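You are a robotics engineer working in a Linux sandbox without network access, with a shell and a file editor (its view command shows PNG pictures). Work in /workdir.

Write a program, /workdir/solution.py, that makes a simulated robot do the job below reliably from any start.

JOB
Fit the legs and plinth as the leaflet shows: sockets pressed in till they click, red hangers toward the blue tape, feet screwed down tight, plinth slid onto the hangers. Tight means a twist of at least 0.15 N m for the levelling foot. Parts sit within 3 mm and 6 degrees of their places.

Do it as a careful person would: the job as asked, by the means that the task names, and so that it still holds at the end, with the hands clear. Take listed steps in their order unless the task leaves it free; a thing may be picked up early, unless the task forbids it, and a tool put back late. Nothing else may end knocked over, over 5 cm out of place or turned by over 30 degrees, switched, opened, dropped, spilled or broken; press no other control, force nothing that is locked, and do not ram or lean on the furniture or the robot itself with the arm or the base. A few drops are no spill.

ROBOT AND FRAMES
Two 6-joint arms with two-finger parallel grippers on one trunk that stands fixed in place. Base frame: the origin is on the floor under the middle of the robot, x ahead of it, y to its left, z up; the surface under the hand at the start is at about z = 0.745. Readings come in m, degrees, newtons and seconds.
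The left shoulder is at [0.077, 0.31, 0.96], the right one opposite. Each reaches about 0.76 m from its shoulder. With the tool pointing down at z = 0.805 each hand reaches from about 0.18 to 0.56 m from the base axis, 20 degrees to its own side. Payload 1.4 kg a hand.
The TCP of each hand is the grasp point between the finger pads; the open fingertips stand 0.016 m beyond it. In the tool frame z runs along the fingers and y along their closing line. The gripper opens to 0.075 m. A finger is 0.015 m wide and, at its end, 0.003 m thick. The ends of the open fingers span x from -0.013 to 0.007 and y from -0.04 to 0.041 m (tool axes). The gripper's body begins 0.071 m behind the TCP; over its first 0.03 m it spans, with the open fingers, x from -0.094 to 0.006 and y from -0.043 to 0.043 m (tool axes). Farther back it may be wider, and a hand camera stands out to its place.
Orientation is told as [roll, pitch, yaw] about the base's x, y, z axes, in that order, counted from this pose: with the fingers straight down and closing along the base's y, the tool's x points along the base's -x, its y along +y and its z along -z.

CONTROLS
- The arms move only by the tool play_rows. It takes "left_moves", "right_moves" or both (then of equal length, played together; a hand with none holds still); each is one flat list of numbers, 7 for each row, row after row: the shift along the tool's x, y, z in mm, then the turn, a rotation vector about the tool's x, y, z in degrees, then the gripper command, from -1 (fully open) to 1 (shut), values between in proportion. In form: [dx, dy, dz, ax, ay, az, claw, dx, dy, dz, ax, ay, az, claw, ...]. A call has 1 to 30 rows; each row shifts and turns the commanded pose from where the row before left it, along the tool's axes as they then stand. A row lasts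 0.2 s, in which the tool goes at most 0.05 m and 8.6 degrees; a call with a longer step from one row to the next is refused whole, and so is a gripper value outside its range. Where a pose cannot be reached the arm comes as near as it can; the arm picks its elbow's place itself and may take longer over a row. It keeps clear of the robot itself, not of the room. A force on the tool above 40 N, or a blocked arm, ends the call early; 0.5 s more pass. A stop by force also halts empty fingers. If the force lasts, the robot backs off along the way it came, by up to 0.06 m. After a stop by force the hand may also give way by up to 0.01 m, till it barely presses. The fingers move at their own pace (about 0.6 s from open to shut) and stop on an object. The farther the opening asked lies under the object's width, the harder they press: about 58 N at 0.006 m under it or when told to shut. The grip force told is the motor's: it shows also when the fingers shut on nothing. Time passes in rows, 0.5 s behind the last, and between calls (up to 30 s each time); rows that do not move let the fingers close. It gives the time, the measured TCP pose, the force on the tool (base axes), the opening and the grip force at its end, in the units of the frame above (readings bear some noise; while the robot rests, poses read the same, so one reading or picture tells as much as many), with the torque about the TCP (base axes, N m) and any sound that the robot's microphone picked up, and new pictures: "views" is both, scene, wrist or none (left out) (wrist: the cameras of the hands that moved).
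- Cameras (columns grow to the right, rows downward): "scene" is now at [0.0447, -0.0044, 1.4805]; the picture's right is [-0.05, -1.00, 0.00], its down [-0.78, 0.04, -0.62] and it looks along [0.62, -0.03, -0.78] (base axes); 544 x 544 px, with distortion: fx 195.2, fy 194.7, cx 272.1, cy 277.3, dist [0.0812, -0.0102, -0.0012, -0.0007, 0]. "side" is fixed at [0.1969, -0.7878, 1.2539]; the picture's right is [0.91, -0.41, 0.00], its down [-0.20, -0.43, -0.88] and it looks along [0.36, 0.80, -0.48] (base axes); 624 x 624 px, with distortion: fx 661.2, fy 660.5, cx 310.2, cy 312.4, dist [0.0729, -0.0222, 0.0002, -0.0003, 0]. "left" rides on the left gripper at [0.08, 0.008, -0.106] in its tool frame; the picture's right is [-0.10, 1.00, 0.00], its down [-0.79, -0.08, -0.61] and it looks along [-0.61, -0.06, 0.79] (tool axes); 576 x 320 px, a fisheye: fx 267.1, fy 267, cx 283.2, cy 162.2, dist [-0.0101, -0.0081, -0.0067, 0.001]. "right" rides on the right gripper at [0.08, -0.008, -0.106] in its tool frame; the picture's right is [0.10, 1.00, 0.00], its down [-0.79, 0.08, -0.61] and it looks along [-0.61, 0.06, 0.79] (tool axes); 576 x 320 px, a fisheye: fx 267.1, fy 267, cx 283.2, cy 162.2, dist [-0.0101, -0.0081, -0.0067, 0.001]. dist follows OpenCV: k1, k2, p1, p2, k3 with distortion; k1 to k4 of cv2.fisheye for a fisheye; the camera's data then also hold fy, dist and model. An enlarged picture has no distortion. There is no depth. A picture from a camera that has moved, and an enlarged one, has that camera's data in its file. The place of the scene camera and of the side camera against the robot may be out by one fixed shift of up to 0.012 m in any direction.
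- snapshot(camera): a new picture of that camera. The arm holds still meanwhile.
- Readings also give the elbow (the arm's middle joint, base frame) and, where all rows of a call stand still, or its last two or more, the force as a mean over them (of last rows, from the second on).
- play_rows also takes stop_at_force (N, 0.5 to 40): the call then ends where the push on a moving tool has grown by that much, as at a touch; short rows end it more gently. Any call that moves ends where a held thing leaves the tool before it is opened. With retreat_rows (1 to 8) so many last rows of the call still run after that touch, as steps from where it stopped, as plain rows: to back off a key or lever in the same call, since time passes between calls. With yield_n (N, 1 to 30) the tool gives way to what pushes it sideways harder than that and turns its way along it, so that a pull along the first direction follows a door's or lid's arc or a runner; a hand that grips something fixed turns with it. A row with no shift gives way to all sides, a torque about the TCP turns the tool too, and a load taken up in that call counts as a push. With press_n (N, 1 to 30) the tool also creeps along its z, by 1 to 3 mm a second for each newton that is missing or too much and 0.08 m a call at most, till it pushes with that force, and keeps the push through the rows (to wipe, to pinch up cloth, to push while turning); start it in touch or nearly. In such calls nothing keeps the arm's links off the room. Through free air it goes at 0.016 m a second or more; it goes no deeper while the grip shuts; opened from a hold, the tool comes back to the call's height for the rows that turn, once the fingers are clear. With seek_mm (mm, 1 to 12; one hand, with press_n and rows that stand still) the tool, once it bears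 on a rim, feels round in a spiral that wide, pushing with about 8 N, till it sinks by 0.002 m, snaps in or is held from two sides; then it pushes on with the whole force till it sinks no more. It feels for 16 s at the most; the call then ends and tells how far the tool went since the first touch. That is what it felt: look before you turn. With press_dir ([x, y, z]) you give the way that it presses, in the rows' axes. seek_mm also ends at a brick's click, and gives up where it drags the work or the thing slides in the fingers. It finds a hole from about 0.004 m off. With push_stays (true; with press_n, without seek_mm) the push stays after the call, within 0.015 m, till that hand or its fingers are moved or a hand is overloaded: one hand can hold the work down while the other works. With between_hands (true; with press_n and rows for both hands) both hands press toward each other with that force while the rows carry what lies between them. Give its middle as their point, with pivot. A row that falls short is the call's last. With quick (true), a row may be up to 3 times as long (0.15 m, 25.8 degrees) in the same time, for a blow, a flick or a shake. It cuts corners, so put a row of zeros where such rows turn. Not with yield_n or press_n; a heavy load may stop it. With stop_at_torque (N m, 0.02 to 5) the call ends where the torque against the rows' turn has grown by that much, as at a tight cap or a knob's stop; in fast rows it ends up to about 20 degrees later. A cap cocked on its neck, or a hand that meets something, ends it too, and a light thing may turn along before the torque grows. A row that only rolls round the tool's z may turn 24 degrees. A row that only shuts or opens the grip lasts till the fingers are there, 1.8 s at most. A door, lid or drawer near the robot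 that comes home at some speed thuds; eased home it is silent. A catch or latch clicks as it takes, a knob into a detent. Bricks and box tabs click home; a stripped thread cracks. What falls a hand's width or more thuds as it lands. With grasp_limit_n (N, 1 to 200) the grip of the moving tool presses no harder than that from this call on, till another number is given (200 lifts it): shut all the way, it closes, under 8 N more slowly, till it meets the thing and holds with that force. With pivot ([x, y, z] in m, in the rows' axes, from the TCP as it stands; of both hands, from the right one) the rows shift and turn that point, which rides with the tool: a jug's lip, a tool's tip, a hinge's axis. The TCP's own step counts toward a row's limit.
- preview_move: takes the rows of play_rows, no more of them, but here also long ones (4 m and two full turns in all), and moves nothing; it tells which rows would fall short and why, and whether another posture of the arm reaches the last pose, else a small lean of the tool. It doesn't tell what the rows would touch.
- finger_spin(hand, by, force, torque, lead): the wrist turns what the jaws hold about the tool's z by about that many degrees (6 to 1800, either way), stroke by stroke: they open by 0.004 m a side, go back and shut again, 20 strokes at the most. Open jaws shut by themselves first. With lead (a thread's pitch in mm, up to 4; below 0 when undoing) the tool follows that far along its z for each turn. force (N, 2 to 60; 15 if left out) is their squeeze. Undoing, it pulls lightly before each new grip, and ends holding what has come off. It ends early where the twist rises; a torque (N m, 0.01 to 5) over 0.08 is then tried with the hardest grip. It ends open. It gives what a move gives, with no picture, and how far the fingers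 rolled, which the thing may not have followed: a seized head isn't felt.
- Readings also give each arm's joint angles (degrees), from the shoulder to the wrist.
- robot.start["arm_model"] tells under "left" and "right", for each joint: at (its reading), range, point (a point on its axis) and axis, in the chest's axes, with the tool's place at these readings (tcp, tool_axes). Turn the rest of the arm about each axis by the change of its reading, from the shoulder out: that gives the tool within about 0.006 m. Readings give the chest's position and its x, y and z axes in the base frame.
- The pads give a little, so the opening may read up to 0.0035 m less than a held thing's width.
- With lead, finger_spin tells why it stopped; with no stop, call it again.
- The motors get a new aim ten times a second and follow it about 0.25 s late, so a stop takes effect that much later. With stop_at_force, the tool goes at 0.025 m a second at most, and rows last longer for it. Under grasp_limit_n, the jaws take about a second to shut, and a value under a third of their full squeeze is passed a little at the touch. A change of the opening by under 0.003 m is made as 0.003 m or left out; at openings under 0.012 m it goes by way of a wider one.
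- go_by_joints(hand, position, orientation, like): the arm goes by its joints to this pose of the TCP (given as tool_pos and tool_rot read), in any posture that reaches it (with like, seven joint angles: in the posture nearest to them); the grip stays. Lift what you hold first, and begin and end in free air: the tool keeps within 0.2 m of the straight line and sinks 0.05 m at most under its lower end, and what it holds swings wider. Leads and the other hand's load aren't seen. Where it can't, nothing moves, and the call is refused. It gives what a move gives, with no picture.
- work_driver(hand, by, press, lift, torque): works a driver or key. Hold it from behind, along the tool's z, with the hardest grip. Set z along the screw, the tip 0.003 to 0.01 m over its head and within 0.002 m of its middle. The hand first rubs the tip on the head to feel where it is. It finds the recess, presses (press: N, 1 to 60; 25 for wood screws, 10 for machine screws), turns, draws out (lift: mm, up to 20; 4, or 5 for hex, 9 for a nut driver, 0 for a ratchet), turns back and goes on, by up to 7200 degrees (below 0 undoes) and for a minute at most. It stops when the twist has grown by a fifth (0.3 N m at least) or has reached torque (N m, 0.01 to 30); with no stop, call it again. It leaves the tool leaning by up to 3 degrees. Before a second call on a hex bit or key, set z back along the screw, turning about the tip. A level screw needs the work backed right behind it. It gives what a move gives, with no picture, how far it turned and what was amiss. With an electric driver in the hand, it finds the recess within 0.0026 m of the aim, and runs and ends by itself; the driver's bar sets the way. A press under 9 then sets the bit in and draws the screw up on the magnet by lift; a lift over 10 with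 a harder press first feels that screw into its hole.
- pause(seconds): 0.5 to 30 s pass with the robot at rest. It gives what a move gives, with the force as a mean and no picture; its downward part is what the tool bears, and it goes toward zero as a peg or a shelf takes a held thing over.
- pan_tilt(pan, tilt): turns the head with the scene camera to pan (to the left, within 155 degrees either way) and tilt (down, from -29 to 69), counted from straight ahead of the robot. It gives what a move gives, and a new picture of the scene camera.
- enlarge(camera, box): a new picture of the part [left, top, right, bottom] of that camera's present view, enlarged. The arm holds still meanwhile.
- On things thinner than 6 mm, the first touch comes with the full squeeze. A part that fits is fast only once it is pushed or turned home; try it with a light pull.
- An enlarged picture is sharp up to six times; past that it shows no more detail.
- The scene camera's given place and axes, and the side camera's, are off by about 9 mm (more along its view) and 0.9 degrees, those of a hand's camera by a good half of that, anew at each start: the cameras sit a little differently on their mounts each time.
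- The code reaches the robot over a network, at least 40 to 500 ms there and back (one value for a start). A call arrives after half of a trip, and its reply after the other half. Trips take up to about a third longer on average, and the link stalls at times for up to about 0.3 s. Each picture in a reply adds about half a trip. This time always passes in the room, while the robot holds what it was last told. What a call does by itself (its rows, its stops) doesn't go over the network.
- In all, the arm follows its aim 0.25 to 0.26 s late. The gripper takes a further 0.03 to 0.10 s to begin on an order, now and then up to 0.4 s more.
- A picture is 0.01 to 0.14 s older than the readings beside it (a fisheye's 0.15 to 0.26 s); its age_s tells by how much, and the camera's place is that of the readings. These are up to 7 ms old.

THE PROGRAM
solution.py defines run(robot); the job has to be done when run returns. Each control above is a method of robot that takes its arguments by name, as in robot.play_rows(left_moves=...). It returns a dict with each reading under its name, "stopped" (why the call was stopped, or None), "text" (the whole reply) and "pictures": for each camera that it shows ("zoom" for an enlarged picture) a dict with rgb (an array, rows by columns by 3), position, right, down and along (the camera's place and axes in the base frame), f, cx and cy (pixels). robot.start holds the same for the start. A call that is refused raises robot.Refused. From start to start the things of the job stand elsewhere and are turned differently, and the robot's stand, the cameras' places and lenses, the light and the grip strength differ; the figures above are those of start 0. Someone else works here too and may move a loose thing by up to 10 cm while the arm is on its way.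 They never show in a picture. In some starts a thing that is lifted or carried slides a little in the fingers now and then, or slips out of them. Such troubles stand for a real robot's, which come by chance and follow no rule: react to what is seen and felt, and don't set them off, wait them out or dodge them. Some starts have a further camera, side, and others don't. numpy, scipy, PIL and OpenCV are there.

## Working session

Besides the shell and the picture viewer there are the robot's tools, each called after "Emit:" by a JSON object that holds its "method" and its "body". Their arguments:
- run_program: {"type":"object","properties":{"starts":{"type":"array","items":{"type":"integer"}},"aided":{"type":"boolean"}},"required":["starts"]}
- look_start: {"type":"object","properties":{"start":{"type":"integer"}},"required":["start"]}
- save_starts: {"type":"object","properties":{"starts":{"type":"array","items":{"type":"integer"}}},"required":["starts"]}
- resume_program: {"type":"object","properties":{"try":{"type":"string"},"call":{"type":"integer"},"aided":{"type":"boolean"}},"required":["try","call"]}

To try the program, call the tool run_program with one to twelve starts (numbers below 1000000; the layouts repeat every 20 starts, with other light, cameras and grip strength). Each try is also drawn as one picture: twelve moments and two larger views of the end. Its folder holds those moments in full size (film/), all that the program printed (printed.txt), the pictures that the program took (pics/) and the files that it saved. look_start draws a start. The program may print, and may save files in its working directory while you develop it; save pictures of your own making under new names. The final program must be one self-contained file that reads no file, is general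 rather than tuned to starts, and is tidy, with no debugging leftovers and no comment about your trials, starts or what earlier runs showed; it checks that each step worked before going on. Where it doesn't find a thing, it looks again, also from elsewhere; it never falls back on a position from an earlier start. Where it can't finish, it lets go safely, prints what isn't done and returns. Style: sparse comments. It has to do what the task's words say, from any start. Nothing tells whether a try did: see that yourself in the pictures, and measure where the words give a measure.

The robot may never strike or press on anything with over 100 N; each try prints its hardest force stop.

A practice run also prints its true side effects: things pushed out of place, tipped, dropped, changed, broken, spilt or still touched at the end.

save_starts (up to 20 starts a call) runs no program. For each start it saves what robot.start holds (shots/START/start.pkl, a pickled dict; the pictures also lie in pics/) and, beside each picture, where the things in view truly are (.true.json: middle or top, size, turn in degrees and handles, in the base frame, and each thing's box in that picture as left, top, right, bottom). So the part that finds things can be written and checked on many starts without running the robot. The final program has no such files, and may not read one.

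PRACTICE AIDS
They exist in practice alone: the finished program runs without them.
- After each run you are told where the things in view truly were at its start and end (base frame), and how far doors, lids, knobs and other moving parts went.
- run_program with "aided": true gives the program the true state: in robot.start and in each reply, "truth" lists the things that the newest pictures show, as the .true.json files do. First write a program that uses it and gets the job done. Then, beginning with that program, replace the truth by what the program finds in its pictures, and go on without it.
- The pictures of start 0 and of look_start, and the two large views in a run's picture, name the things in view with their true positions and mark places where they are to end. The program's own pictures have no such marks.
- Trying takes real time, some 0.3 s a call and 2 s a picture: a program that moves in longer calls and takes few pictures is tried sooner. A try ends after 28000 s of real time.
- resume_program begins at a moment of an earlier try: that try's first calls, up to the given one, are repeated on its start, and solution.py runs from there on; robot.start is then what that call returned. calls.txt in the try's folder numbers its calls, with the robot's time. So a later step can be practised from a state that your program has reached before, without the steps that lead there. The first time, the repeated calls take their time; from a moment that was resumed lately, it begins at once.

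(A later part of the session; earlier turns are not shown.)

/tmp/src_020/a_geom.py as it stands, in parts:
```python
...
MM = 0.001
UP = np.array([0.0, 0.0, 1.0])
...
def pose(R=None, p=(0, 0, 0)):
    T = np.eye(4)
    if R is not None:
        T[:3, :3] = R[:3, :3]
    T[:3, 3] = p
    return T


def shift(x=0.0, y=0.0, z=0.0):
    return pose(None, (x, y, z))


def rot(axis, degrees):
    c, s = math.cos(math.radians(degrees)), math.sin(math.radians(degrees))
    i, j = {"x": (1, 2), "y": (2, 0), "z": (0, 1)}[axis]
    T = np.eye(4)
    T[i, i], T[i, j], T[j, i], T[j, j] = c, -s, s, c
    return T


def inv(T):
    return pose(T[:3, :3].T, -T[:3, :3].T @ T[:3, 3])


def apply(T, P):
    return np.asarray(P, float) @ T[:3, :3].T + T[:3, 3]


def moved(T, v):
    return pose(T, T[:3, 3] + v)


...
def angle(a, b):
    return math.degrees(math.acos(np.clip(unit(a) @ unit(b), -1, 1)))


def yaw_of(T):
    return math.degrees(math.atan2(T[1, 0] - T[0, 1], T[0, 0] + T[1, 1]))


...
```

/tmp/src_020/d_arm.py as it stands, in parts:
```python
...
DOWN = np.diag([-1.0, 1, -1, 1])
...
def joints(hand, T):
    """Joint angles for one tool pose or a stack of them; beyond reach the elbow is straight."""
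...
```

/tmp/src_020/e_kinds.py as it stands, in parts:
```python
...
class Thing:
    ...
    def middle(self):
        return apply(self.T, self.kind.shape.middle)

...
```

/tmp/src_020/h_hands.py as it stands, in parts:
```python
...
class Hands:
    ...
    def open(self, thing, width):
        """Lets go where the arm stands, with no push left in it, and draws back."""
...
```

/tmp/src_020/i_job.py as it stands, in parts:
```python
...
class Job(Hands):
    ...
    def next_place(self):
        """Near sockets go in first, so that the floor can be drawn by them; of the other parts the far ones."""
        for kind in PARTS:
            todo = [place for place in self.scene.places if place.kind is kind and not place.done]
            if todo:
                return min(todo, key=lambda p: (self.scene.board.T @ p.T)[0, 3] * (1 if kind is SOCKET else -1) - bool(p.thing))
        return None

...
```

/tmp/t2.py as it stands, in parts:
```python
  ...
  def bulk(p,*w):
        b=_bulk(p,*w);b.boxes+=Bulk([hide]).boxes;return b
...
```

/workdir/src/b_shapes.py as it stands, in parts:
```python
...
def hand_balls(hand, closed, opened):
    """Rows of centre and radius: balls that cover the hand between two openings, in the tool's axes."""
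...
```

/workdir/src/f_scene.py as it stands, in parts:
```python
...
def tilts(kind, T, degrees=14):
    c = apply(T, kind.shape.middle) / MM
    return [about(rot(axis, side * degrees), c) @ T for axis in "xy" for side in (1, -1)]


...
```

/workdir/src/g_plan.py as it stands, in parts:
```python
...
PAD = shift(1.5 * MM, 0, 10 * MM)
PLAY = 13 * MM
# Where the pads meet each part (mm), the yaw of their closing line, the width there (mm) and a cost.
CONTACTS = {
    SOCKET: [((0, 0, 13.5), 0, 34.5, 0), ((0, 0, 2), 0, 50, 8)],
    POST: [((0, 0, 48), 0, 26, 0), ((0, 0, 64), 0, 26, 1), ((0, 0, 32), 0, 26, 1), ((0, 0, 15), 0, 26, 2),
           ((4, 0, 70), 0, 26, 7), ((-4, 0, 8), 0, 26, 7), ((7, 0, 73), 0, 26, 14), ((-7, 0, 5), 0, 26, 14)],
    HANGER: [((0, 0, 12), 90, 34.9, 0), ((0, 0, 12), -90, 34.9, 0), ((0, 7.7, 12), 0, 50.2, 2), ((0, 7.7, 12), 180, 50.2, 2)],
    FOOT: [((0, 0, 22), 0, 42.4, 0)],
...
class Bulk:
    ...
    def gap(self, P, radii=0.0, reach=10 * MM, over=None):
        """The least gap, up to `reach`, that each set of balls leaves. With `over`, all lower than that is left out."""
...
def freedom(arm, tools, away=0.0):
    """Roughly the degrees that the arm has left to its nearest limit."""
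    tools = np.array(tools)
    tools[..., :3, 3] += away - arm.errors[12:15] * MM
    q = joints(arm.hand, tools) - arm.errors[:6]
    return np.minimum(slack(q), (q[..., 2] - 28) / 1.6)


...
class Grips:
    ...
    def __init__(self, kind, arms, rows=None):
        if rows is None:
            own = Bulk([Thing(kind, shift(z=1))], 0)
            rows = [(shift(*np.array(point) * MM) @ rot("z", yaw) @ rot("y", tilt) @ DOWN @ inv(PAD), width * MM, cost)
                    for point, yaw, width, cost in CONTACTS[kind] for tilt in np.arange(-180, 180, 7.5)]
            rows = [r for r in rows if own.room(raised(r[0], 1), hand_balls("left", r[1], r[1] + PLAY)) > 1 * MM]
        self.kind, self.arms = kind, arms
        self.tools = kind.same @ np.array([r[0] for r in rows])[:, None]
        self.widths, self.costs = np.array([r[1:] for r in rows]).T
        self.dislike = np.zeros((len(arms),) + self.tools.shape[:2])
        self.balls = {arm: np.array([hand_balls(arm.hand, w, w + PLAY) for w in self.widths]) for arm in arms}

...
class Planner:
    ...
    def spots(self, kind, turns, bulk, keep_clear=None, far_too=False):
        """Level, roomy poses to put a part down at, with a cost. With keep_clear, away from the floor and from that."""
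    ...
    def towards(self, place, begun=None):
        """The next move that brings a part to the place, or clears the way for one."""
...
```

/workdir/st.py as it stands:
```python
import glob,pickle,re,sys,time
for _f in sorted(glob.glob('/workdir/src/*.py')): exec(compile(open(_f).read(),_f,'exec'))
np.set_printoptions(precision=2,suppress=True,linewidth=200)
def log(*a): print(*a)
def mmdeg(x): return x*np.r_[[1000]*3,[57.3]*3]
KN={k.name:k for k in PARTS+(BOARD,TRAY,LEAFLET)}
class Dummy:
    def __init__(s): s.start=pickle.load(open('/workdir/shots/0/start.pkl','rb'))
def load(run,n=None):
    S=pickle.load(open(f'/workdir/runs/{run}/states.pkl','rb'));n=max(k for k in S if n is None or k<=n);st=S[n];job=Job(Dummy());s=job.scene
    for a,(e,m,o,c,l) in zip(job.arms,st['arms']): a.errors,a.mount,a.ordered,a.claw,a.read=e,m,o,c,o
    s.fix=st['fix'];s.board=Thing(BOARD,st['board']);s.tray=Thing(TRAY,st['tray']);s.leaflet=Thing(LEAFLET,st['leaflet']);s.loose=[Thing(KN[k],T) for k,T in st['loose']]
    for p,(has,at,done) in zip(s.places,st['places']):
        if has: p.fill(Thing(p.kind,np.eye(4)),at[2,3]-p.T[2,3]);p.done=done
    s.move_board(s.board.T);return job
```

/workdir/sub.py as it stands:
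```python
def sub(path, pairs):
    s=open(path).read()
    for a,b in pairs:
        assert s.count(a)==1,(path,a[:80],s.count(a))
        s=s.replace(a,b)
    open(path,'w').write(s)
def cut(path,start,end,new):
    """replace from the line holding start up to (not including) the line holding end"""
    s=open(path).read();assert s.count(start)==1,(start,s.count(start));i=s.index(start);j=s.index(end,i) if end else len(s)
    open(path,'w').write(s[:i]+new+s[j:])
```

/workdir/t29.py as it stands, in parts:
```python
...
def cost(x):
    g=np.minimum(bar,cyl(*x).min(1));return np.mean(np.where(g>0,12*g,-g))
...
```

```bash
cd /workdir; cat > /tmp/t3.py <<'E'
exec(open('/workdir/st.py').read())
job=load('020_start121');s=job.scene;arm=job.arms[0]
t=max(s.loose,key=lambda t:t.middle[0]);print([(u.kind.name,u.middle) for u in s.loose],arm.errors[12:15],arm.errors[:6]);print(t.T,s.tray.T[:2,3],yaw_of(s.tray.T))
true=pose(rot('z',10.5)@rot('y',90),np.array([.766,.306,.758])+arm.errors[12:15]*MM*[1,1,0]);true=true@shift(z=-.039);t.T=true
b=job.plan.bulk(t)
for point in ((-4,0,8),(-7,0,5),(0,0,8),(-7,0,3)):
  print(point)
  for tilt in range(36,60,2):
    best=None
    G=shift(*np.array(point)*MM)@rot('y',-90)@rot('y',-tilt)@DOWN@inv(PAD);T=true@G
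    q=joints('left',moved(T,-arm.errors[12:15]*MM))-arm.errors[:6];balls=hand_balls('left',.026,.039)
    P=apply(T,balls[:,:3]);g=b.gap(P[:,None],balls[:,3:4],.02)
    print('  ',tilt,'lean',round(angle(T[:3,2],-UP)),np.round(q),'free',round(float(freedom(arm,T)),1),round(float(freedom(arm,T,UP*.03)),1),'room',round(g.min()*1000,1),np.round(balls[g.argmin()]*1000),np.round(P[g.argmin()]*1000))
E
python3 /tmp/t3.py
```

```text
[('foot', array([ 0.38, -0.23,  0.77])), ('foot', array([ 0.54, -0.36,  0.77])), ('hanger', array([ 0.47, -0.31,  0.76])), ('foot', array([ 0.54, -0.27,  0.77])), ('foot', array([ 0.65, -0.34,  0.77])), ('plinth', array([ 0.52, -0.41,  0.8 ])), ('post', array([0.74, 0.31, 0.76])), ('hanger', array([ 0.39, -0.51,  0.75]))] [-25.26   8.3   -0.12] [-0.72  0.01  0.17  0.66  0.07  2.59]
[[ 0.   -0.16  0.99  0.7 ]
 [ 0.    0.99  0.16  0.3 ]
 [-1.    0.    0.    0.76]
 [ 0.    0.    0.    1.  ]] [ 0.52 -0.03] -0.2081879142101172
(-4, 0, 8)
   36 lean 36 [ -0.  87.  14.  43.   7. -12.] free -10.4 -10.4 room 8.9 [ 7. 14. 16.  0.] [707. 323. 754.]
   38 lean 38 [ -1.  87.  14.  41.   7. -12.] free -10.4 -10.4 room 8.9 [ 7. 14. 16.  0.] [707. 323. 754.]
   40 lean 40 [ -1.  87.  14.  39.   8. -12.] free -10.4 -10.4 room 8.9 [ 7. 14. 16.  0.] [707. 323. 754.]
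   42 lean 42 [ -1.  88.  14.  36.   8. -12.] free -10.4 -10.4 room 8.9 [ 7. 14. 16.  0.] [708. 323. 754.]
   44 lean 44 [ -1.  88.  14.  34.   8. -11.] free -10.4 -10.4 room 8.9 [ 7. 14. 16.  0.] [708. 323. 754.]
   46 lean 46 [ -1.  80.  32.  22.   9. -11.] free 2.5 1.2 room 7.2 [ 104.   -4. -118.    4.] [550. 275. 777.]
   48 lean 48 [ -1.  77.  40.  15.   9. -11.] free 7.6 6.9 room 1.5 [ 104.   -4. -118.    4.] [550. 275. 771.]
   50 lean 50 [ -1.  74.  46.   9.   9. -11.] free 11.3 10.9 room -3.6 [ 104.   -4. -118.    4.] [550. 275. 766.]
   52 lean 52 [ -1.  73.  51.   4.  10. -10.] free 14.3 14.1 room -3.7 [ 104.   -4. -118.    4.] [550. 275. 760.]
   54 lean 54 [ -1.  71.  55.  -1.  10. -10.] free 16.9 16.9 room -3.7 [ 104.   -4. -118.    4.] [550. 275. 754.]
   56 lean 56 [ -2.  70.  59.  -5.  10. -10.] free 19.2 19.3 room -7.6 [ 104.   -4. -118.    4.] [550. 275. 749.]
   58 lean 58 [ -2.  70.  62. -10.  11.  -9.] free 21.2 21.4 room -12.7 [  87.    8. -116.   15.] [559. 289. 756.]
(-7, 0, 5)
   36 lean 36 [ -0.  86.  14.  44.   7. -12.] free -10.4 -10.4 room 11.9 [ 7. 14. 16.  0.] [704. 322. 757.]
   38 lean 38 [ -1.  87.  14.  41.   7. -12.] free -10.4 -10.4 room 11.9 [ 7. 14. 16.  0.] [704. 322. 757.]
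   40 lean 40 [ -1.  87.  14.  39.   8. -12.] free -10.4 -10.4 room 11.9 [ 7. 14. 16.  0.] [704. 322. 757.]
   42 lean 42 [ -1.  88.  14.  37.   8. -12.] free -10.4 -10.4 room 11.9 [ 7. 14. 16.  0.] [705. 322. 757.]
   44 lean 44 [ -1.  83.  24.  29.   8. -11.] free -2.4 -6.6 room 11.9 [ 7. 14. 16.  0.] [705. 322. 757.]
   46 lean 46 [ -1.  78.  36.  20.   9. -11.] free 4.8 3.5 room 10.2 [ 104.   -4. -118.    4.] [547. 274. 780.]
   48 lean 48 [ -1.  75.  43.  14.   9. -11.] free 9.2 8.5 room 4.5 [ 104.   -4. -118.    4.] [547. 274. 774.]
   50 lean 50 [ -1.  73.  48.   9.   9. -11.] free 12.7 12.2 room -1.2 [ 104.   -4. -118.    4.] [547. 274. 769.]
   52 lean 52 [ -1.  71.  53.   4.  10. -10.] free 15.6 15.3 room -6.6 [ 104.   -4. -118.    4.] [547. 274. 763.]
   54 lean 54 [ -1.  70.  57.  -1.  10. -10.] free 18.1 18.0 room -6.4 [ 104.   -4. -118.    4.] [547. 274. 757.]
   56 lean 56 [ -2.  69.  60.  -6.  11. -10.] free 20.3 20.3 room -6.4 [ 104.   -4. -118.    4.] [547. 274. 752.]
   58 lean 58 [ -2.  68.  64. -10.  11. -10.] free 22.2 22.4 room -9.7 [  87.    8. -116.   15.] [556. 288. 759.]
(0, 0, 8)
   36 lean 36 [ -0.  87.  14.  43.   7. -12.] free -10.4 -10.4 room 4.9 [ 7. 14. 16.  0.] [707. 323. 750.]
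   38 lean 38 [ -1.  87.  14.  41.   7. -12.] free -10.4 -10.4 room 4.9 [ 7. 14. 16.  0.] [707. 323. 750.]
   40 lean 40 [ -1.  88.  14.  38.   8. -12.] free -10.4 -10.4 room 4.9 [ 7. 14. 16.  0.] [707. 323. 750.]
   42 lean 42 [ -1.  88.  14.  36.   8. -12.] free -10.4 -10.4 room 4.9 [ 7. 14. 16.  0.] [708. 323. 750.]
   44 lean 44 [ -1.  89.  14.  33.   8. -11.] free -10.4 -10.4 room 4.9 [ 7. 14. 16.  0.] [708. 323. 750.]
   46 lean 46 [ -1.  80.  32.  21.   9. -11.] free 2.6 1.5 room 3.3 [ 104.   -4. -118.    4.] [550. 275. 773.]
   48 lean 48 [ -1.  77.  40.  15.   9. -11.] free 7.6 7.0 room -2.4 [ 104.   -4. -118.    4.] [550. 275. 767.]
   50 lean 50 [ -1.  75.  46.   9.   9. -11.] free 11.3 11.0 room -3.6 [ 104.   -4. -118.    4.] [550. 275. 762.]
   52 lean 52 [ -1.  73.  51.   4.  10. -10.] free 14.3 14.2 room -3.7 [ 104.   -4. -118.    4.] [550. 275. 756.]
   54 lean 54 [ -1.  72.  55.  -1.  10. -10.] free 16.9 16.9 room -7.7 [ 104.   -4. -118.    4.] [550. 275. 750.]
   56 lean 56 [ -2.  71.  59.  -6.  10. -10.] free 19.1 19.3 room -11.4 [  87.    8. -116.   15.] [559. 289. 758.]
   58 lean 58 [ -2.  70.  62. -10.  11.  -9.] free 21.1 21.4 room -16.7 [  87.    8. -116.   15.] [559. 289. 752.]
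(-7, 0, 3)
   36 lean 36 [ -0.  86.  14.  44.   7. -12.] free -10.4 -10.4 room 11.9 [ 7. 14. 16.  0.] [702. 322. 757.]
   38 lean 38 [ -1.  87.  14.  41.   7. -12.] free -10.4 -10.4 room 11.9 [ 7. 14. 16.  0.] [702. 322. 757.]
   40 lean 40 [ -1.  87.  14.  39.   8. -12.] free -10.4 -10.4 room 11.9 [ 7. 14. 16.  0.] [702. 322. 757.]
   42 lean 42 [ -1.  88.  14.  37.   8. -12.] free -10.4 -10.4 room 11.9 [ 7. 14. 16.  0.] [703. 322. 757.]
   44 lean 44 [ -1.  81.  28.  27.   8. -11.] free 0.1 -2.3 room 11.9 [ 7. 14. 16.  0.] [703. 322. 757.]
   46 lean 46 [ -1.  77.  38.  19.   9. -11.] free 6.1 5.0 room 10.2 [ 104.   -4. -118.    4.] [546. 274. 780.]
   48 lean 48 [ -1.  74.  44.  13.   9. -11.] free 10.3 9.6 room 4.5 [ 104.   -4. -118.    4.] [545. 274. 774.]
   50 lean 50 [ -1.  72.  50.   8.   9. -11.] free 13.6 13.1 room -1.2 [ 104.   -4. -118.    4.] [545. 274. 769.]
   52 lean 52 [ -1.  71.  54.   3.  10. -10.] free 16.4 16.1 room -7.0 [ 104.   -4. -118.    4.] [545. 274. 763.]
   54 lean 54 [ -2.  70.  58.  -2.  10. -10.] free 18.8 18.7 room -7.3 [ 104.   -4. -118.    4.] [545. 274. 757.]
   56 lean 56 [ -2.  69.  61.  -6.  11. -10.] free 20.9 21.0 room -6.4 [ 104.   -4. -118.    4.] [545. 274. 752.]
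   58 lean 58 [ -2.  68.  65. -11.  11. -10.] free 22.8 23.0 room -9.7 [  87.    8. -116.   15.] [554. 288. 759.]
```

```bash
cd /workdir; ls runs | sed 's/_start.*//' | uniq -c | tr '\n' ' '; echo; grep -H 'TROUBLE' runs/01[5-9]*/log.txt runs/020*/log.txt | cut -c6-150; grep -H 'thud\|left the tool\|leaves' runs/01[5-9]*/log.txt runs/020*/log.txt | cut -c6-200
```

```text
      1 002       1 003       2 004       2 005      12 006       8 007       1 008       6 009       1 010       1 011       4 012       3 013       6 014       1 015       6 016       8 017       4 018       1 019      12 020      10 021 
016_start64/log.txt:[314 561] TROUBLE the floor is not where it was
016_start78/log.txt:[131 190] TROUBLE the foot is not where it was
016_start78/log.txt:[148 210] TROUBLE the foot is not where it was
016_start78/log.txt:[165 230] TROUBLE the foot is not where it was
017_start100/log.txt:[1174 1856] TROUBLE the arm cannot get there
017_start100/log.txt:[1182 1863] TROUBLE in let_go the arm cannot get there
017_start101/log.txt:[392 731] TROUBLE no post can be brought to its place
017_start101/log.txt:[406 746] TROUBLE no post can be brought to its place
017_start101/log.txt:[415 746] TROUBLE no post can be brought to its place
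017_start101/log.txt:[424 746] TROUBLE no post can be brought to its place
017_start101/log.txt:[433 746] TROUBLE no post can be brought to its place
017_start101/log.txt:[442 746] TROUBLE no post can be brought to its place
017_start101/log.txt:[451 746] TROUBLE no post can be brought to its place
017_start101/log.txt:[460 746] TROUBLE no post can be brought to its place
017_start101/log.txt:[469 746] TROUBLE no post can be brought to its place
017_start103/log.txt:[98 151] TROUBLE the part has slipped out
017_start103/log.txt:[427 647] TROUBLE the arm cannot get there
017_start103/log.txt:[450 676] TROUBLE the arm cannot get there
017_start103/log.txt:[473 705] TROUBLE the arm cannot get there
017_start103/log.txt:[496 734] TROUBLE the arm cannot get there
017_start103/log.txt:[519 764] TROUBLE the arm cannot get there
017_start103/log.txt:[542 793] TROUBLE the arm cannot get there
017_start103/log.txt:[565 822] TROUBLE the arm cannot get there
017_start103/log.txt:[588 852] TROUBLE the arm cannot get there
017_start103/log.txt:[611 881] TROUBLE the arm cannot get there
017_start104/log.txt:[414 656] TROUBLE the post is not in its place
017_start104/log.txt:[1142 1907] TROUBLE the part has slipped out
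017_start107/log.txt:[422 838] TROUBLE the foot is not seen in its place
017_start107/log.txt:[748 1501] TROUBLE the foot is not where it was
017_start107/log.txt:[776 1554] TROUBLE the post is not in its place
017_start107/log.txt:[1000 2009] TROUBLE the post is not in its place
017_start107/log.txt:[1277 2540] TROUBLE the floor is not where it was
017_start108/log.txt:[1061 1957] TROUBLE the arm cannot get there
017_start108/log.txt:[1126 2049] TROUBLE the plinth or the floor has moved
017_start108/log.txt:[1191 2143] TROUBLE the plinth or the floor has moved
017_start108/log.txt:[1225 2201] TROUBLE the arm cannot get there
017_start108/log.txt:[1294 2297] TROUBLE the plinth or the floor has moved
017_start108/log.txt:[1460 2505] TROUBLE the plinth or the floor has moved
017_start108/log.txt:[1494 2562] TROUBLE the arm cannot get there
017_start115/log.txt:[178 294] TROUBLE the socket is not in the fingers
017_start115/log.txt:[1131 1990] TROUBLE the plinth does not go in
017_start118/log.txt:[49 100] TROUBLE the socket is not where it was
020_start112/log.txt:[191 310] TROUBLE the socket is not where it was
020_start121/log.txt:[423 885] TROUBLE no post can be brought to its place
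020_start121/log.txt:[440 923] TROUBLE no post can be brought to its place
020_start121/log.txt:[457 952] TROUBLE no post can be brought to its place
020_start121/log.txt:[474 982] TROUBLE no post can be brought to its place
020_start121/log.txt:[491 1010] TROUBLE no post can be brought to its place
020_start121/log.txt:[508 1038] TROUBLE no post can be brought to its place
020_start121/log.txt:[525 1067] TROUBLE no post can be brought to its place
020_start121/log.txt:[542 1097] TROUBLE no post can be brought to its place
020_start121/log.txt:[559 1125] TROUBLE no post can be brought to its place
020_start123/log.txt:[489 984] TROUBLE the arm cannot get there
020_start127/log.txt:[1137 2109] TROUBLE the plinth is not where it was
020_start127/log.txt:[1151 2124] TROUBLE no plinth can be brought to its place
020_start127/log.txt:[1163 2147] TROUBLE no plinth can be brought to its place
020_start127/log.txt:[1180 2173] TROUBLE no plinth can be brought to its place
020_start127/log.txt:[1197 2200] TROUBLE no plinth can be brought to its place
020_start127/log.txt:[1214 2226] TROUBLE no plinth can be brought to its place
020_start127/log.txt:[1231 2252] TROUBLE no plinth can be brought to its place
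020_start127/log.txt:[1248 2278] TROUBLE no plinth can be brought to its place
020_start127/log.txt:[1265 2304] TROUBLE no plinth can be brought to its place
016_start69/log.txt:[412 786]       ! play_rows None stopped in row 20 (left hand): the held thing left the tool; the commanded pose is now the measured one
016_start69/log.txt:[413 787]   stroke 28 gap [-0.23  0.44 -1.33] turned 133.46 135 stopped in row 20 (left hand): the held thing left the tool; the commanded pose is now the measured one snap w 
016_start78/log.txt:[402 632]       ! play_rows None stopped in row 20 (right hand): the held thing left the tool; the commanded pose is now the measured one
016_start78/log.txt:[403 633]   stroke 19 gap [ 0.49  0.02 -0.6 ] turned 131.0 135 stopped in row 20 (right hand): the held thing left the tool; the commanded pose is now the measured one snap w 
016_start79/log.txt:[230 456]       ! play_rows None stopped in row 16 (left hand): the held thing left the tool; the commanded pose is now the measured one
016_start79/log.txt:[231 457]   stroke 9 gap [-0.23  0.24  0.07] turned 101.48 150 stopped in row 16 (left hand): the held thing left the tool; the commanded pose is now the measured one snap w 1
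016_start79/log.txt:[240 475]       ! play_rows None stopped in row 18 (left hand): the held thing left the tool; the commanded pose is now the measured one
016_start79/log.txt:[241 476]   stroke 10 gap [-0.26  0.35  0.57] turned 117.11 150 stopped in row 18 (left hand): the held thing left the tool; the commanded pose is now the measured one snap w 
016_start79/log.txt:[250 494]       ! play_rows None stopped in row 18 (left hand): the held thing left the tool; the commanded pose is now the measured one
016_start79/log.txt:[251 496]   stroke 11 gap [-0.44  0.62  0.67] turned 113.11 150 stopped in row 18 (left hand): the held thing left the tool; the commanded pose is now the measured one snap w 
016_start79/log.txt:[261 514]       ! play_rows None stopped in row 17 (left hand): the held thing left the tool; the commanded pose is now the measured one
016_start79/log.txt:[262 514]   stroke 12 gap [-0.54  0.65  0.04] turned 102.52 150 stopped in row 17 (left hand): the held thing left the tool; the commanded pose is now the measured one snap w 
016_start79/log.txt:[271 531]       ! play_rows None stopped in row 14 (left hand): the held thing left the tool; the commanded pose is now the measured one
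016_start79/log.txt:[272 532]   stroke 13 gap [-0.41  0.57  0.68] turned 89.01 150 stopped in row 14 (left hand): the held thing left the tool; the commanded pose is now the measured one snap w 1
016_start79/log.txt:[291 569]       ! play_rows None stopped in row 17 (left hand): the held thing left the tool; the commanded pose is now the measured one
016_start79/log.txt:[292 570]   stroke 15 gap [-0.18  0.26  0.75] turned 107.03 150 stopped in row 17 (left hand): the held thing left the tool; the commanded pose is now the measured one snap w 
016_start79/log.txt:[301 588]       ! play_rows None stopped in row 17 (left hand): the held thing left the tool; the commanded pose is now the measured one
016_start79/log.txt:[302 589]   stroke 16 gap [-0.54  0.76  1.11] turned 112.52 150 stopped in row 17 (left hand): the held thing left the tool; the commanded pose is now the measured one snap w 
016_start79/log.txt:[311 607]       ! play_rows None stopped in row 16 (left hand): the held thing left the tool; the commanded pose is now the measured one
016_start79/log.txt:[312 608]   stroke 17 gap [-0.65  0.97  2.29] turned 105.38 150 stopped in row 16 (left hand): the held thing left the tool; the commanded pose is now the measured one snap w 
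016_start79/log.txt:[322 627]       ! play_rows None stopped in row 18 (left hand): the held thing left the tool; the commanded pose is now the measured one
016_start79/log.txt:[323 628]   stroke 18 gap [-0.7   0.98  1.69] turned 116.33 150 stopped in row 18 (left hand): the held thing left the tool; the commanded pose is now the measured one snap w 
016_start79/log.txt:[370 723]       ! play_rows None stopped in row 13 (left hand): the held thing left the tool; the commanded pose is now the measured one
016_start79/log.txt:[371 724]   stroke 23 gap [-0.39  0.51  2.67] turned 80.67 150 stopped in row 13 (left hand): the held thing left the tool; the commanded pose is now the measured one snap w 0
016_start79/log.txt:[380 741]       ! play_rows None stopped in row 16 (left hand): the held thing left the tool; the commanded pose is now the measured one
016_start79/log.txt:[381 742]   stroke 24 gap [-0.71  0.91  1.61] turned 95.51 150 stopped in row 16 (left hand): the held thing left the tool; the commanded pose is now the measured one snap w 1
016_start79/log.txt:[390 762]       ! play_rows None stopped in row 21 (left hand): the held thing left the tool; the commanded pose is now the measured one
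016_start79/log.txt:[391 763]   stroke 25 gap [-0.67  0.87  2.12] turned 136.35 150 stopped in row 21 (left hand): the held thing left the tool; the commanded pose is now the measured one snap w 
016_start79/log.txt:[400 784]       ! play_rows None stopped in row 20 (left hand): the held thing left the tool; the commanded pose is now the measured one
016_start79/log.txt:[401 786]   stroke 26 gap [-0.87  1.19  4.67] turned 134.08 150 stopped in row 20 (left hand): the held thing left the tool; the commanded pose is now the measured one snap w 
017_start103/log.txt:[97 150]       ! play_rows None stopped in row 1 (left hand): the held thing left the tool; the commanded pose is now the measured one
017_start104/log.txt:[1141 1906]       ! play_rows None stopped in row 4 (right hand): the held thing left the tool; the commanded pose is now the measured one
```

```bash
cd /workdir; grep -B12 -A14 'slipped out' runs/017_start104/log.txt | cut -c1-170 | grep -v '#' ; python3 - <<'E'
from sub import *
sub('src/g_plan.py',[('''# Where the pads meet each part (mm), the yaw of their closing line, the width there (mm) and a cost.
''','''# Where the pads meet each part (mm), the yaw of their closing line, the width there (mm), a cost and, if not all will do, the tilts.
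'''),('''           ((4, 0, 70), 0, 26, 7), ((-4, 0, 8), 0, 26, 7), ((7, 0, 73), 0, 26, 14), ((-7, 0, 5), 0, 26, 14)],
''','''           ((4, 0, 70), 0, 26, 7, *(90 - FAR_LEANS)), ((-4, 0, 8), 0, 26, 7, *(-90 - FAR_LEANS)),
           ((7, 0, 73), 0, 26, 14, *(90 - FAR_LEANS)), ((-7, 0, 5), 0, 26, 14, *(-90 - FAR_LEANS))],
'''),('PLAY = 13 * MM\n','PLAY = 13 * MM\nFAR_LEANS = np.arange(41, 52, 1.0)\n'),
('''for point, yaw, width, cost in CONTACTS[kind] for tilt in np.arange(-180, 180, 7.5)]''','''for point, yaw, width, cost, *some in CONTACTS[kind] for tilt in some or np.arange(-180, 180, 7.5)]''')])
E
cat > /tmp/t4.py <<'E'
exec(open('/workdir/st.py').read())
job=load('020_start121');s=job.scene;arm=job.arms[0]
t=max(s.loose,key=lambda t:t.middle[0]);place=job.next_place()
for flip in (0,180):
 for d in ((0,0,0),(4,0,0),(8,0,0),(12,0,0),(4,0,-3),(8,0,-3),(4,0,3),(4,10,0),(4,-10,0),(4,-20,0)):
  t.T=pose(rot('z',10.5+flip)@rot('y',90),np.array([.766,.306,.758])+arm.errors[12:15]*MM*[1,1,0]+np.array(d)*MM)@shift(z=-.039)
  t0=time.time();m=job.plan.towards(place)
  print(flip,d,round(m.cost,1),m.thing and (m.thing.kind.name,np.round((m.G@PAD)[:3,3]*1000),round(angle((m.start@m.G)[:3,2],-UP)),m.goal[:3,3],round(m.goal[2,2],1)),round(time.time()-t0,1))
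E
python3 /tmp/t4.py
```

```text
[1120 1875]   wound 0.9 150 True stopped in row 3 (left hand): the torque grew by the amount asked; the commanded pose is now the measured one [-0.03, 0.02, 0.01] 41.5
[1122 1878]     twist 1.59 [-0.14, -0.15, 0.32] [ 2.2 -2.8 10.1] 41.5
[1123 1878]     twist 0.3 [-0.23, -0.14, 0.56] [ 1.5 -1.6 10.6] 41.5
[1127 1881]   stroke: gap -0.25 [-0.06 -0.19 -0.66] yaw -13.04 [0.4  0.07] True False
[1130 1887] STEP plinth 14
[1130 1887]   board effort 0.0 0
[1130 1887] MOVE right plinth 11.99 False [ 0.43 -0.32  0.76] [ 0.3  -0.18  0.75] 1.83 0.0
[1139 1903]   take [-0.18  0.39 -0.78  0.17 -0.    0.38] width 15.6 16.0
[1141 1906]       ! play_rows None stopped in row 4 (right hand): the held thing left the tool; the commanded pose is now the measured one
[1142 1907] TROUBLE the part has slipped out
[1156 1916]   still foot 0.98 134
[1156 1916]   still foot 0.97 135
[1156 1916]   still foot 0.98 134
[1156 1916]   still foot 0.92 135
[1156 1916]   still hanger 0.86 92
[1156 1916]   still hanger 0.84 131
[1156 1916] STEP plinth 14
[1156 1916]   board effort 0.0 0
[1156 1916] MOVE right plinth 11.99 False [ 0.43 -0.32  0.76] [ 0.3  -0.18  0.75] 1.84 0.0
[1165 1933]   take [-0.12 -0.11  0.01  0.19 -0.    0.18] width 15.6 16.0
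[1172 1945]   put down [-0.68 -2.24 -1.1  -0.27 -0.4   0.01]
0 (0, 0, 0) 53.8 ('post', array([-4.,  0.,  8.]), 47, array([0.37, 0.48, 0.76]), np.float64(0.0)) 3.2
0 (4, 0, 0) 55.2 ('post', array([-4.,  0.,  8.]), 48, array([0.37, 0.48, 0.76]), np.float64(0.0)) 3.2
0 (8, 0, 0) 56.4 ('post', array([-4.,  0.,  8.]), 51, array([0.37, 0.48, 0.76]), np.float64(0.0)) 3.2
0 (12, 0, 0) 73.1 ('post', array([-7.,  0.,  5.]), 49, array([0.37, 0.48, 0.76]), np.float64(0.0)) 3.2
0 (4, 0, -3) 56.5 ('post', array([-4.,  0.,  8.]), 48, array([0.37, 0.48, 0.76]), np.float64(0.0)) 3.2
0 (8, 0, -3) 56.3 ('post', array([-4.,  0.,  8.]), 51, array([0.37, 0.48, 0.76]), np.float64(0.0)) 3.2
0 (4, 0, 3) 54.2 ('post', array([-4.,  0.,  8.]), 48, array([0.37, 0.48, 0.76]), np.float64(0.0)) 3.0
0 (4, 10, 0) 54.4 ('post', array([-4.,  0.,  8.]), 48, array([0.37, 0.48, 0.76]), np.float64(0.0)) 3.0
0 (4, -10, 0) 55.4 ('post', array([-4.,  0.,  8.]), 48, array([0.37, 0.48, 0.76]), np.float64(0.0)) 3.0
0 (4, -20, 0) 57.0 ('post', array([-4.,  0.,  8.]), 48, array([0.37, 0.48, 0.76]), np.float64(0.0)) 2.9
180 (0, 0, 0) 36.0 ('post', array([-4.,  0., 70.]), 47, array([0.38, 0.03, 0.77]), np.float64(1.0)) 1.0
180 (4, 0, 0) 36.7 ('post', array([-4.,  0., 70.]), 49, array([0.38, 0.03, 0.77]), np.float64(1.0)) 0.9
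180 (8, 0, 0) 36.1 ('post', array([-4.,  0., 70.]), 51, array([0.38, 0.03, 0.77]), np.float64(1.0)) 0.9
180 (12, 0, 0) 54.0 ('post', array([-7.,  0., 73.]), 49, array([0.38, 0.03, 0.77]), np.float64(1.0)) 1.0
180 (4, 0, -3) 38.1 ('post', array([-4.,  0., 70.]), 48, array([0.38, 0.03, 0.77]), np.float64(1.0)) 1.0
180 (8, 0, -3) 36.1 ('post', array([-4.,  0., 70.]), 51, array([0.38, 0.03, 0.77]), np.float64(1.0)) 1.0
180 (4, 0, 3) 35.3 ('post', array([-4.,  0., 70.]), 49, array([0.38, 0.03, 0.77]), np.float64(1.0)) 0.9
180 (4, 10, 0) 34.2 ('post', array([-4.,  0., 70.]), 51, array([0.38, 0.03, 0.77]), np.float64(1.0)) 1.0
180 (4, -10, 0) 36.9 ('post', array([-4.,  0., 70.]), 49, array([0.38, 0.03, 0.77]), np.float64(1.0)) 0.9
180 (4, -20, 0) 38.6 ('post', array([-4.,  0., 70.]), 48, array([0.38, 0.03, 0.77]), np.float64(1.0)) 1.0
```

```bash
cd /workdir; cat > /tmp/t5.py <<'E'
exec(open('/workdir/st.py').read())
dice=np.random.default_rng(1)
for kind,call in [(KN[k],c) for k,c in eval(sys.argv[1])]:
  for ri,rest in enumerate(kind.rests):
    if ri==0: continue
    out=[]
    for trial in range(6):
      job=load('020_start120',call);s=job.scene
      place=[p for p in s.places if p.kind is kind and not p.done][-1]
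      ts=[t for t in s.loose if t.kind is kind]
      for t in ts: s.loose.remove(t)
      sp=job.plan.spots(kind,[rot('z',dice.uniform(0,360))@rest],job.plan.bulk());T=sp[dice.integers(len(sp))][0]
      t=Thing(kind,T);s.loose.append(t);seq=''
      for i in range(6):
        m=job.plan.towards(place,t)
        if m.cost==np.inf: seq+='X';break
        seq+=f'{m.arm.hand[0]}{m.cost:.0f}'+('' if m.thing is t else '*')
        m.thing.T=m.goal
        if m.last: break
      out.append(seq)
    print(kind.name,ri,out,flush=True)
E
grep STEP runs/020_start120/log.txt | awk '{print $1,$4}' | tr '\n' ' '; (python3 /tmp/t5.py "[('socket',150),('hanger',470)]" > /tmp/o1 2>&1 & python3 /tmp/t5.py "[('foot',900),('post',380)]" > /tmp/o2 2>&1; wait); cat /tmp/o1 /tmp/o2
```

```text
[46 socket [92 socket [122 socket [149 socket [180 socket [200 socket [232 post [258 post [281 post [308 post [310 post [338 hanger [358 hanger [388 hanger [419 foot [454 foot [598 foot [633 foot [756 foot [787 foot [915 foot [947 foot [1081 plinth socket 1 ['r42l4', 'r48l24l4', 'l33l24l4', 'l27l4', 'l33l24l4', 'r48l24l4']
socket 2 ['r53l24l4', 'r53l24l4', 'r53l24l4', 'r53l24l4', 'r53l24l4', 'r53l24l4']
Traceback (most recent call last):
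  File "/tmp/t5.py", line 9, in <module>
    place=[p for p in s.places if p.kind is kind and not p.done][-1]
          ~~~~~~~~~~~~~~~~~~~~~~~~~~~~~~~~~~~~~~~~~~~~~~~~~~~~~~^^^^
IndexError: list index out of range
foot 1 ['l107', 'l107', 'r112', 'l110', 'r112', 'l114']
foot 2 ['r128l107', 'l117', 'l117', 'l118', 'l116', 'l117']
foot 3 ['l245l117', 'l245l117', 'l245l117', 'l245l117', 'l245l117', 'l245l117']
Traceback (most recent call last):
  File "/tmp/t5.py", line 9, in <module>
    place=[p for p in s.places if p.kind is kind and not p.done][-1]
          ~~~~~~~~~~~~~~~~~~~~~~~~~~~~~~~~~~~~~~~~~~~~~~~~~~~~~~^^^^
IndexError: list index out of range
```

```bash
cd /workdir; sed -i 's/p.kind is kind and not p.done/p.kind is kind and not p.thing/' /tmp/t5.py; (python3 /tmp/t5.py "[('hanger',338),('post',258)]" > /tmp/o1 2>&1 & python3 /tmp/t5.py "[('foot',598),('plinth',1081)]" > /tmp/o2 2>&1; wait); cat /tmp/o1 /tmp/o2
```

```text
hanger 1 ['l27l6', 'l38l26l6', 'l32l6', 'l28l6', 'r38r27l6', 'l31l6']
hanger 2 ['r139l13l6', 'l30l23l6', 'r24l6', 'l24l6', 'r35l13l6', 'l23l6']
hanger 3 ['l23l6', 'l28l6', 'r23l6', 'r25l6', 'l22l6', 'r128l6']
post 1 ['r22l0', 'r23l0', 'l13', 'r16l0', 'l21l0', 'r19l12']
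post 2 ['l28l12', 'r33l12', 'l28l12', 'r29l12', 'l28l12', 'l29l12']
foot 1 ['l3', 'l3', 'r8', 'l6', 'r8', 'l10']
foot 2 ['r24l3', 'l13', 'l13', 'l14', 'l12', 'l13']
foot 3 ['l140l13', 'l140l13', 'l140l13', 'l140l13', 'l140l13', 'l140l13']
Traceback (most recent call last):
  File "/tmp/t5.py", line 12, in <module>
    sp=job.plan.spots(kind,[rot('z',dice.uniform(0,360))@rest],job.plan.bulk());T=sp[dice.integers(len(sp))][0]
                                                                                     ~~~~~~~~~~~~~^^^^^^^^^
  File "numpy/random/_generator.pyx", line 677, in numpy.random._generator.Generator.integers
  File "numpy/random/_bounded_integers.pyx", line 1334, in numpy.random._bounded_integers._rand_int64
ValueError: high <= 0
```

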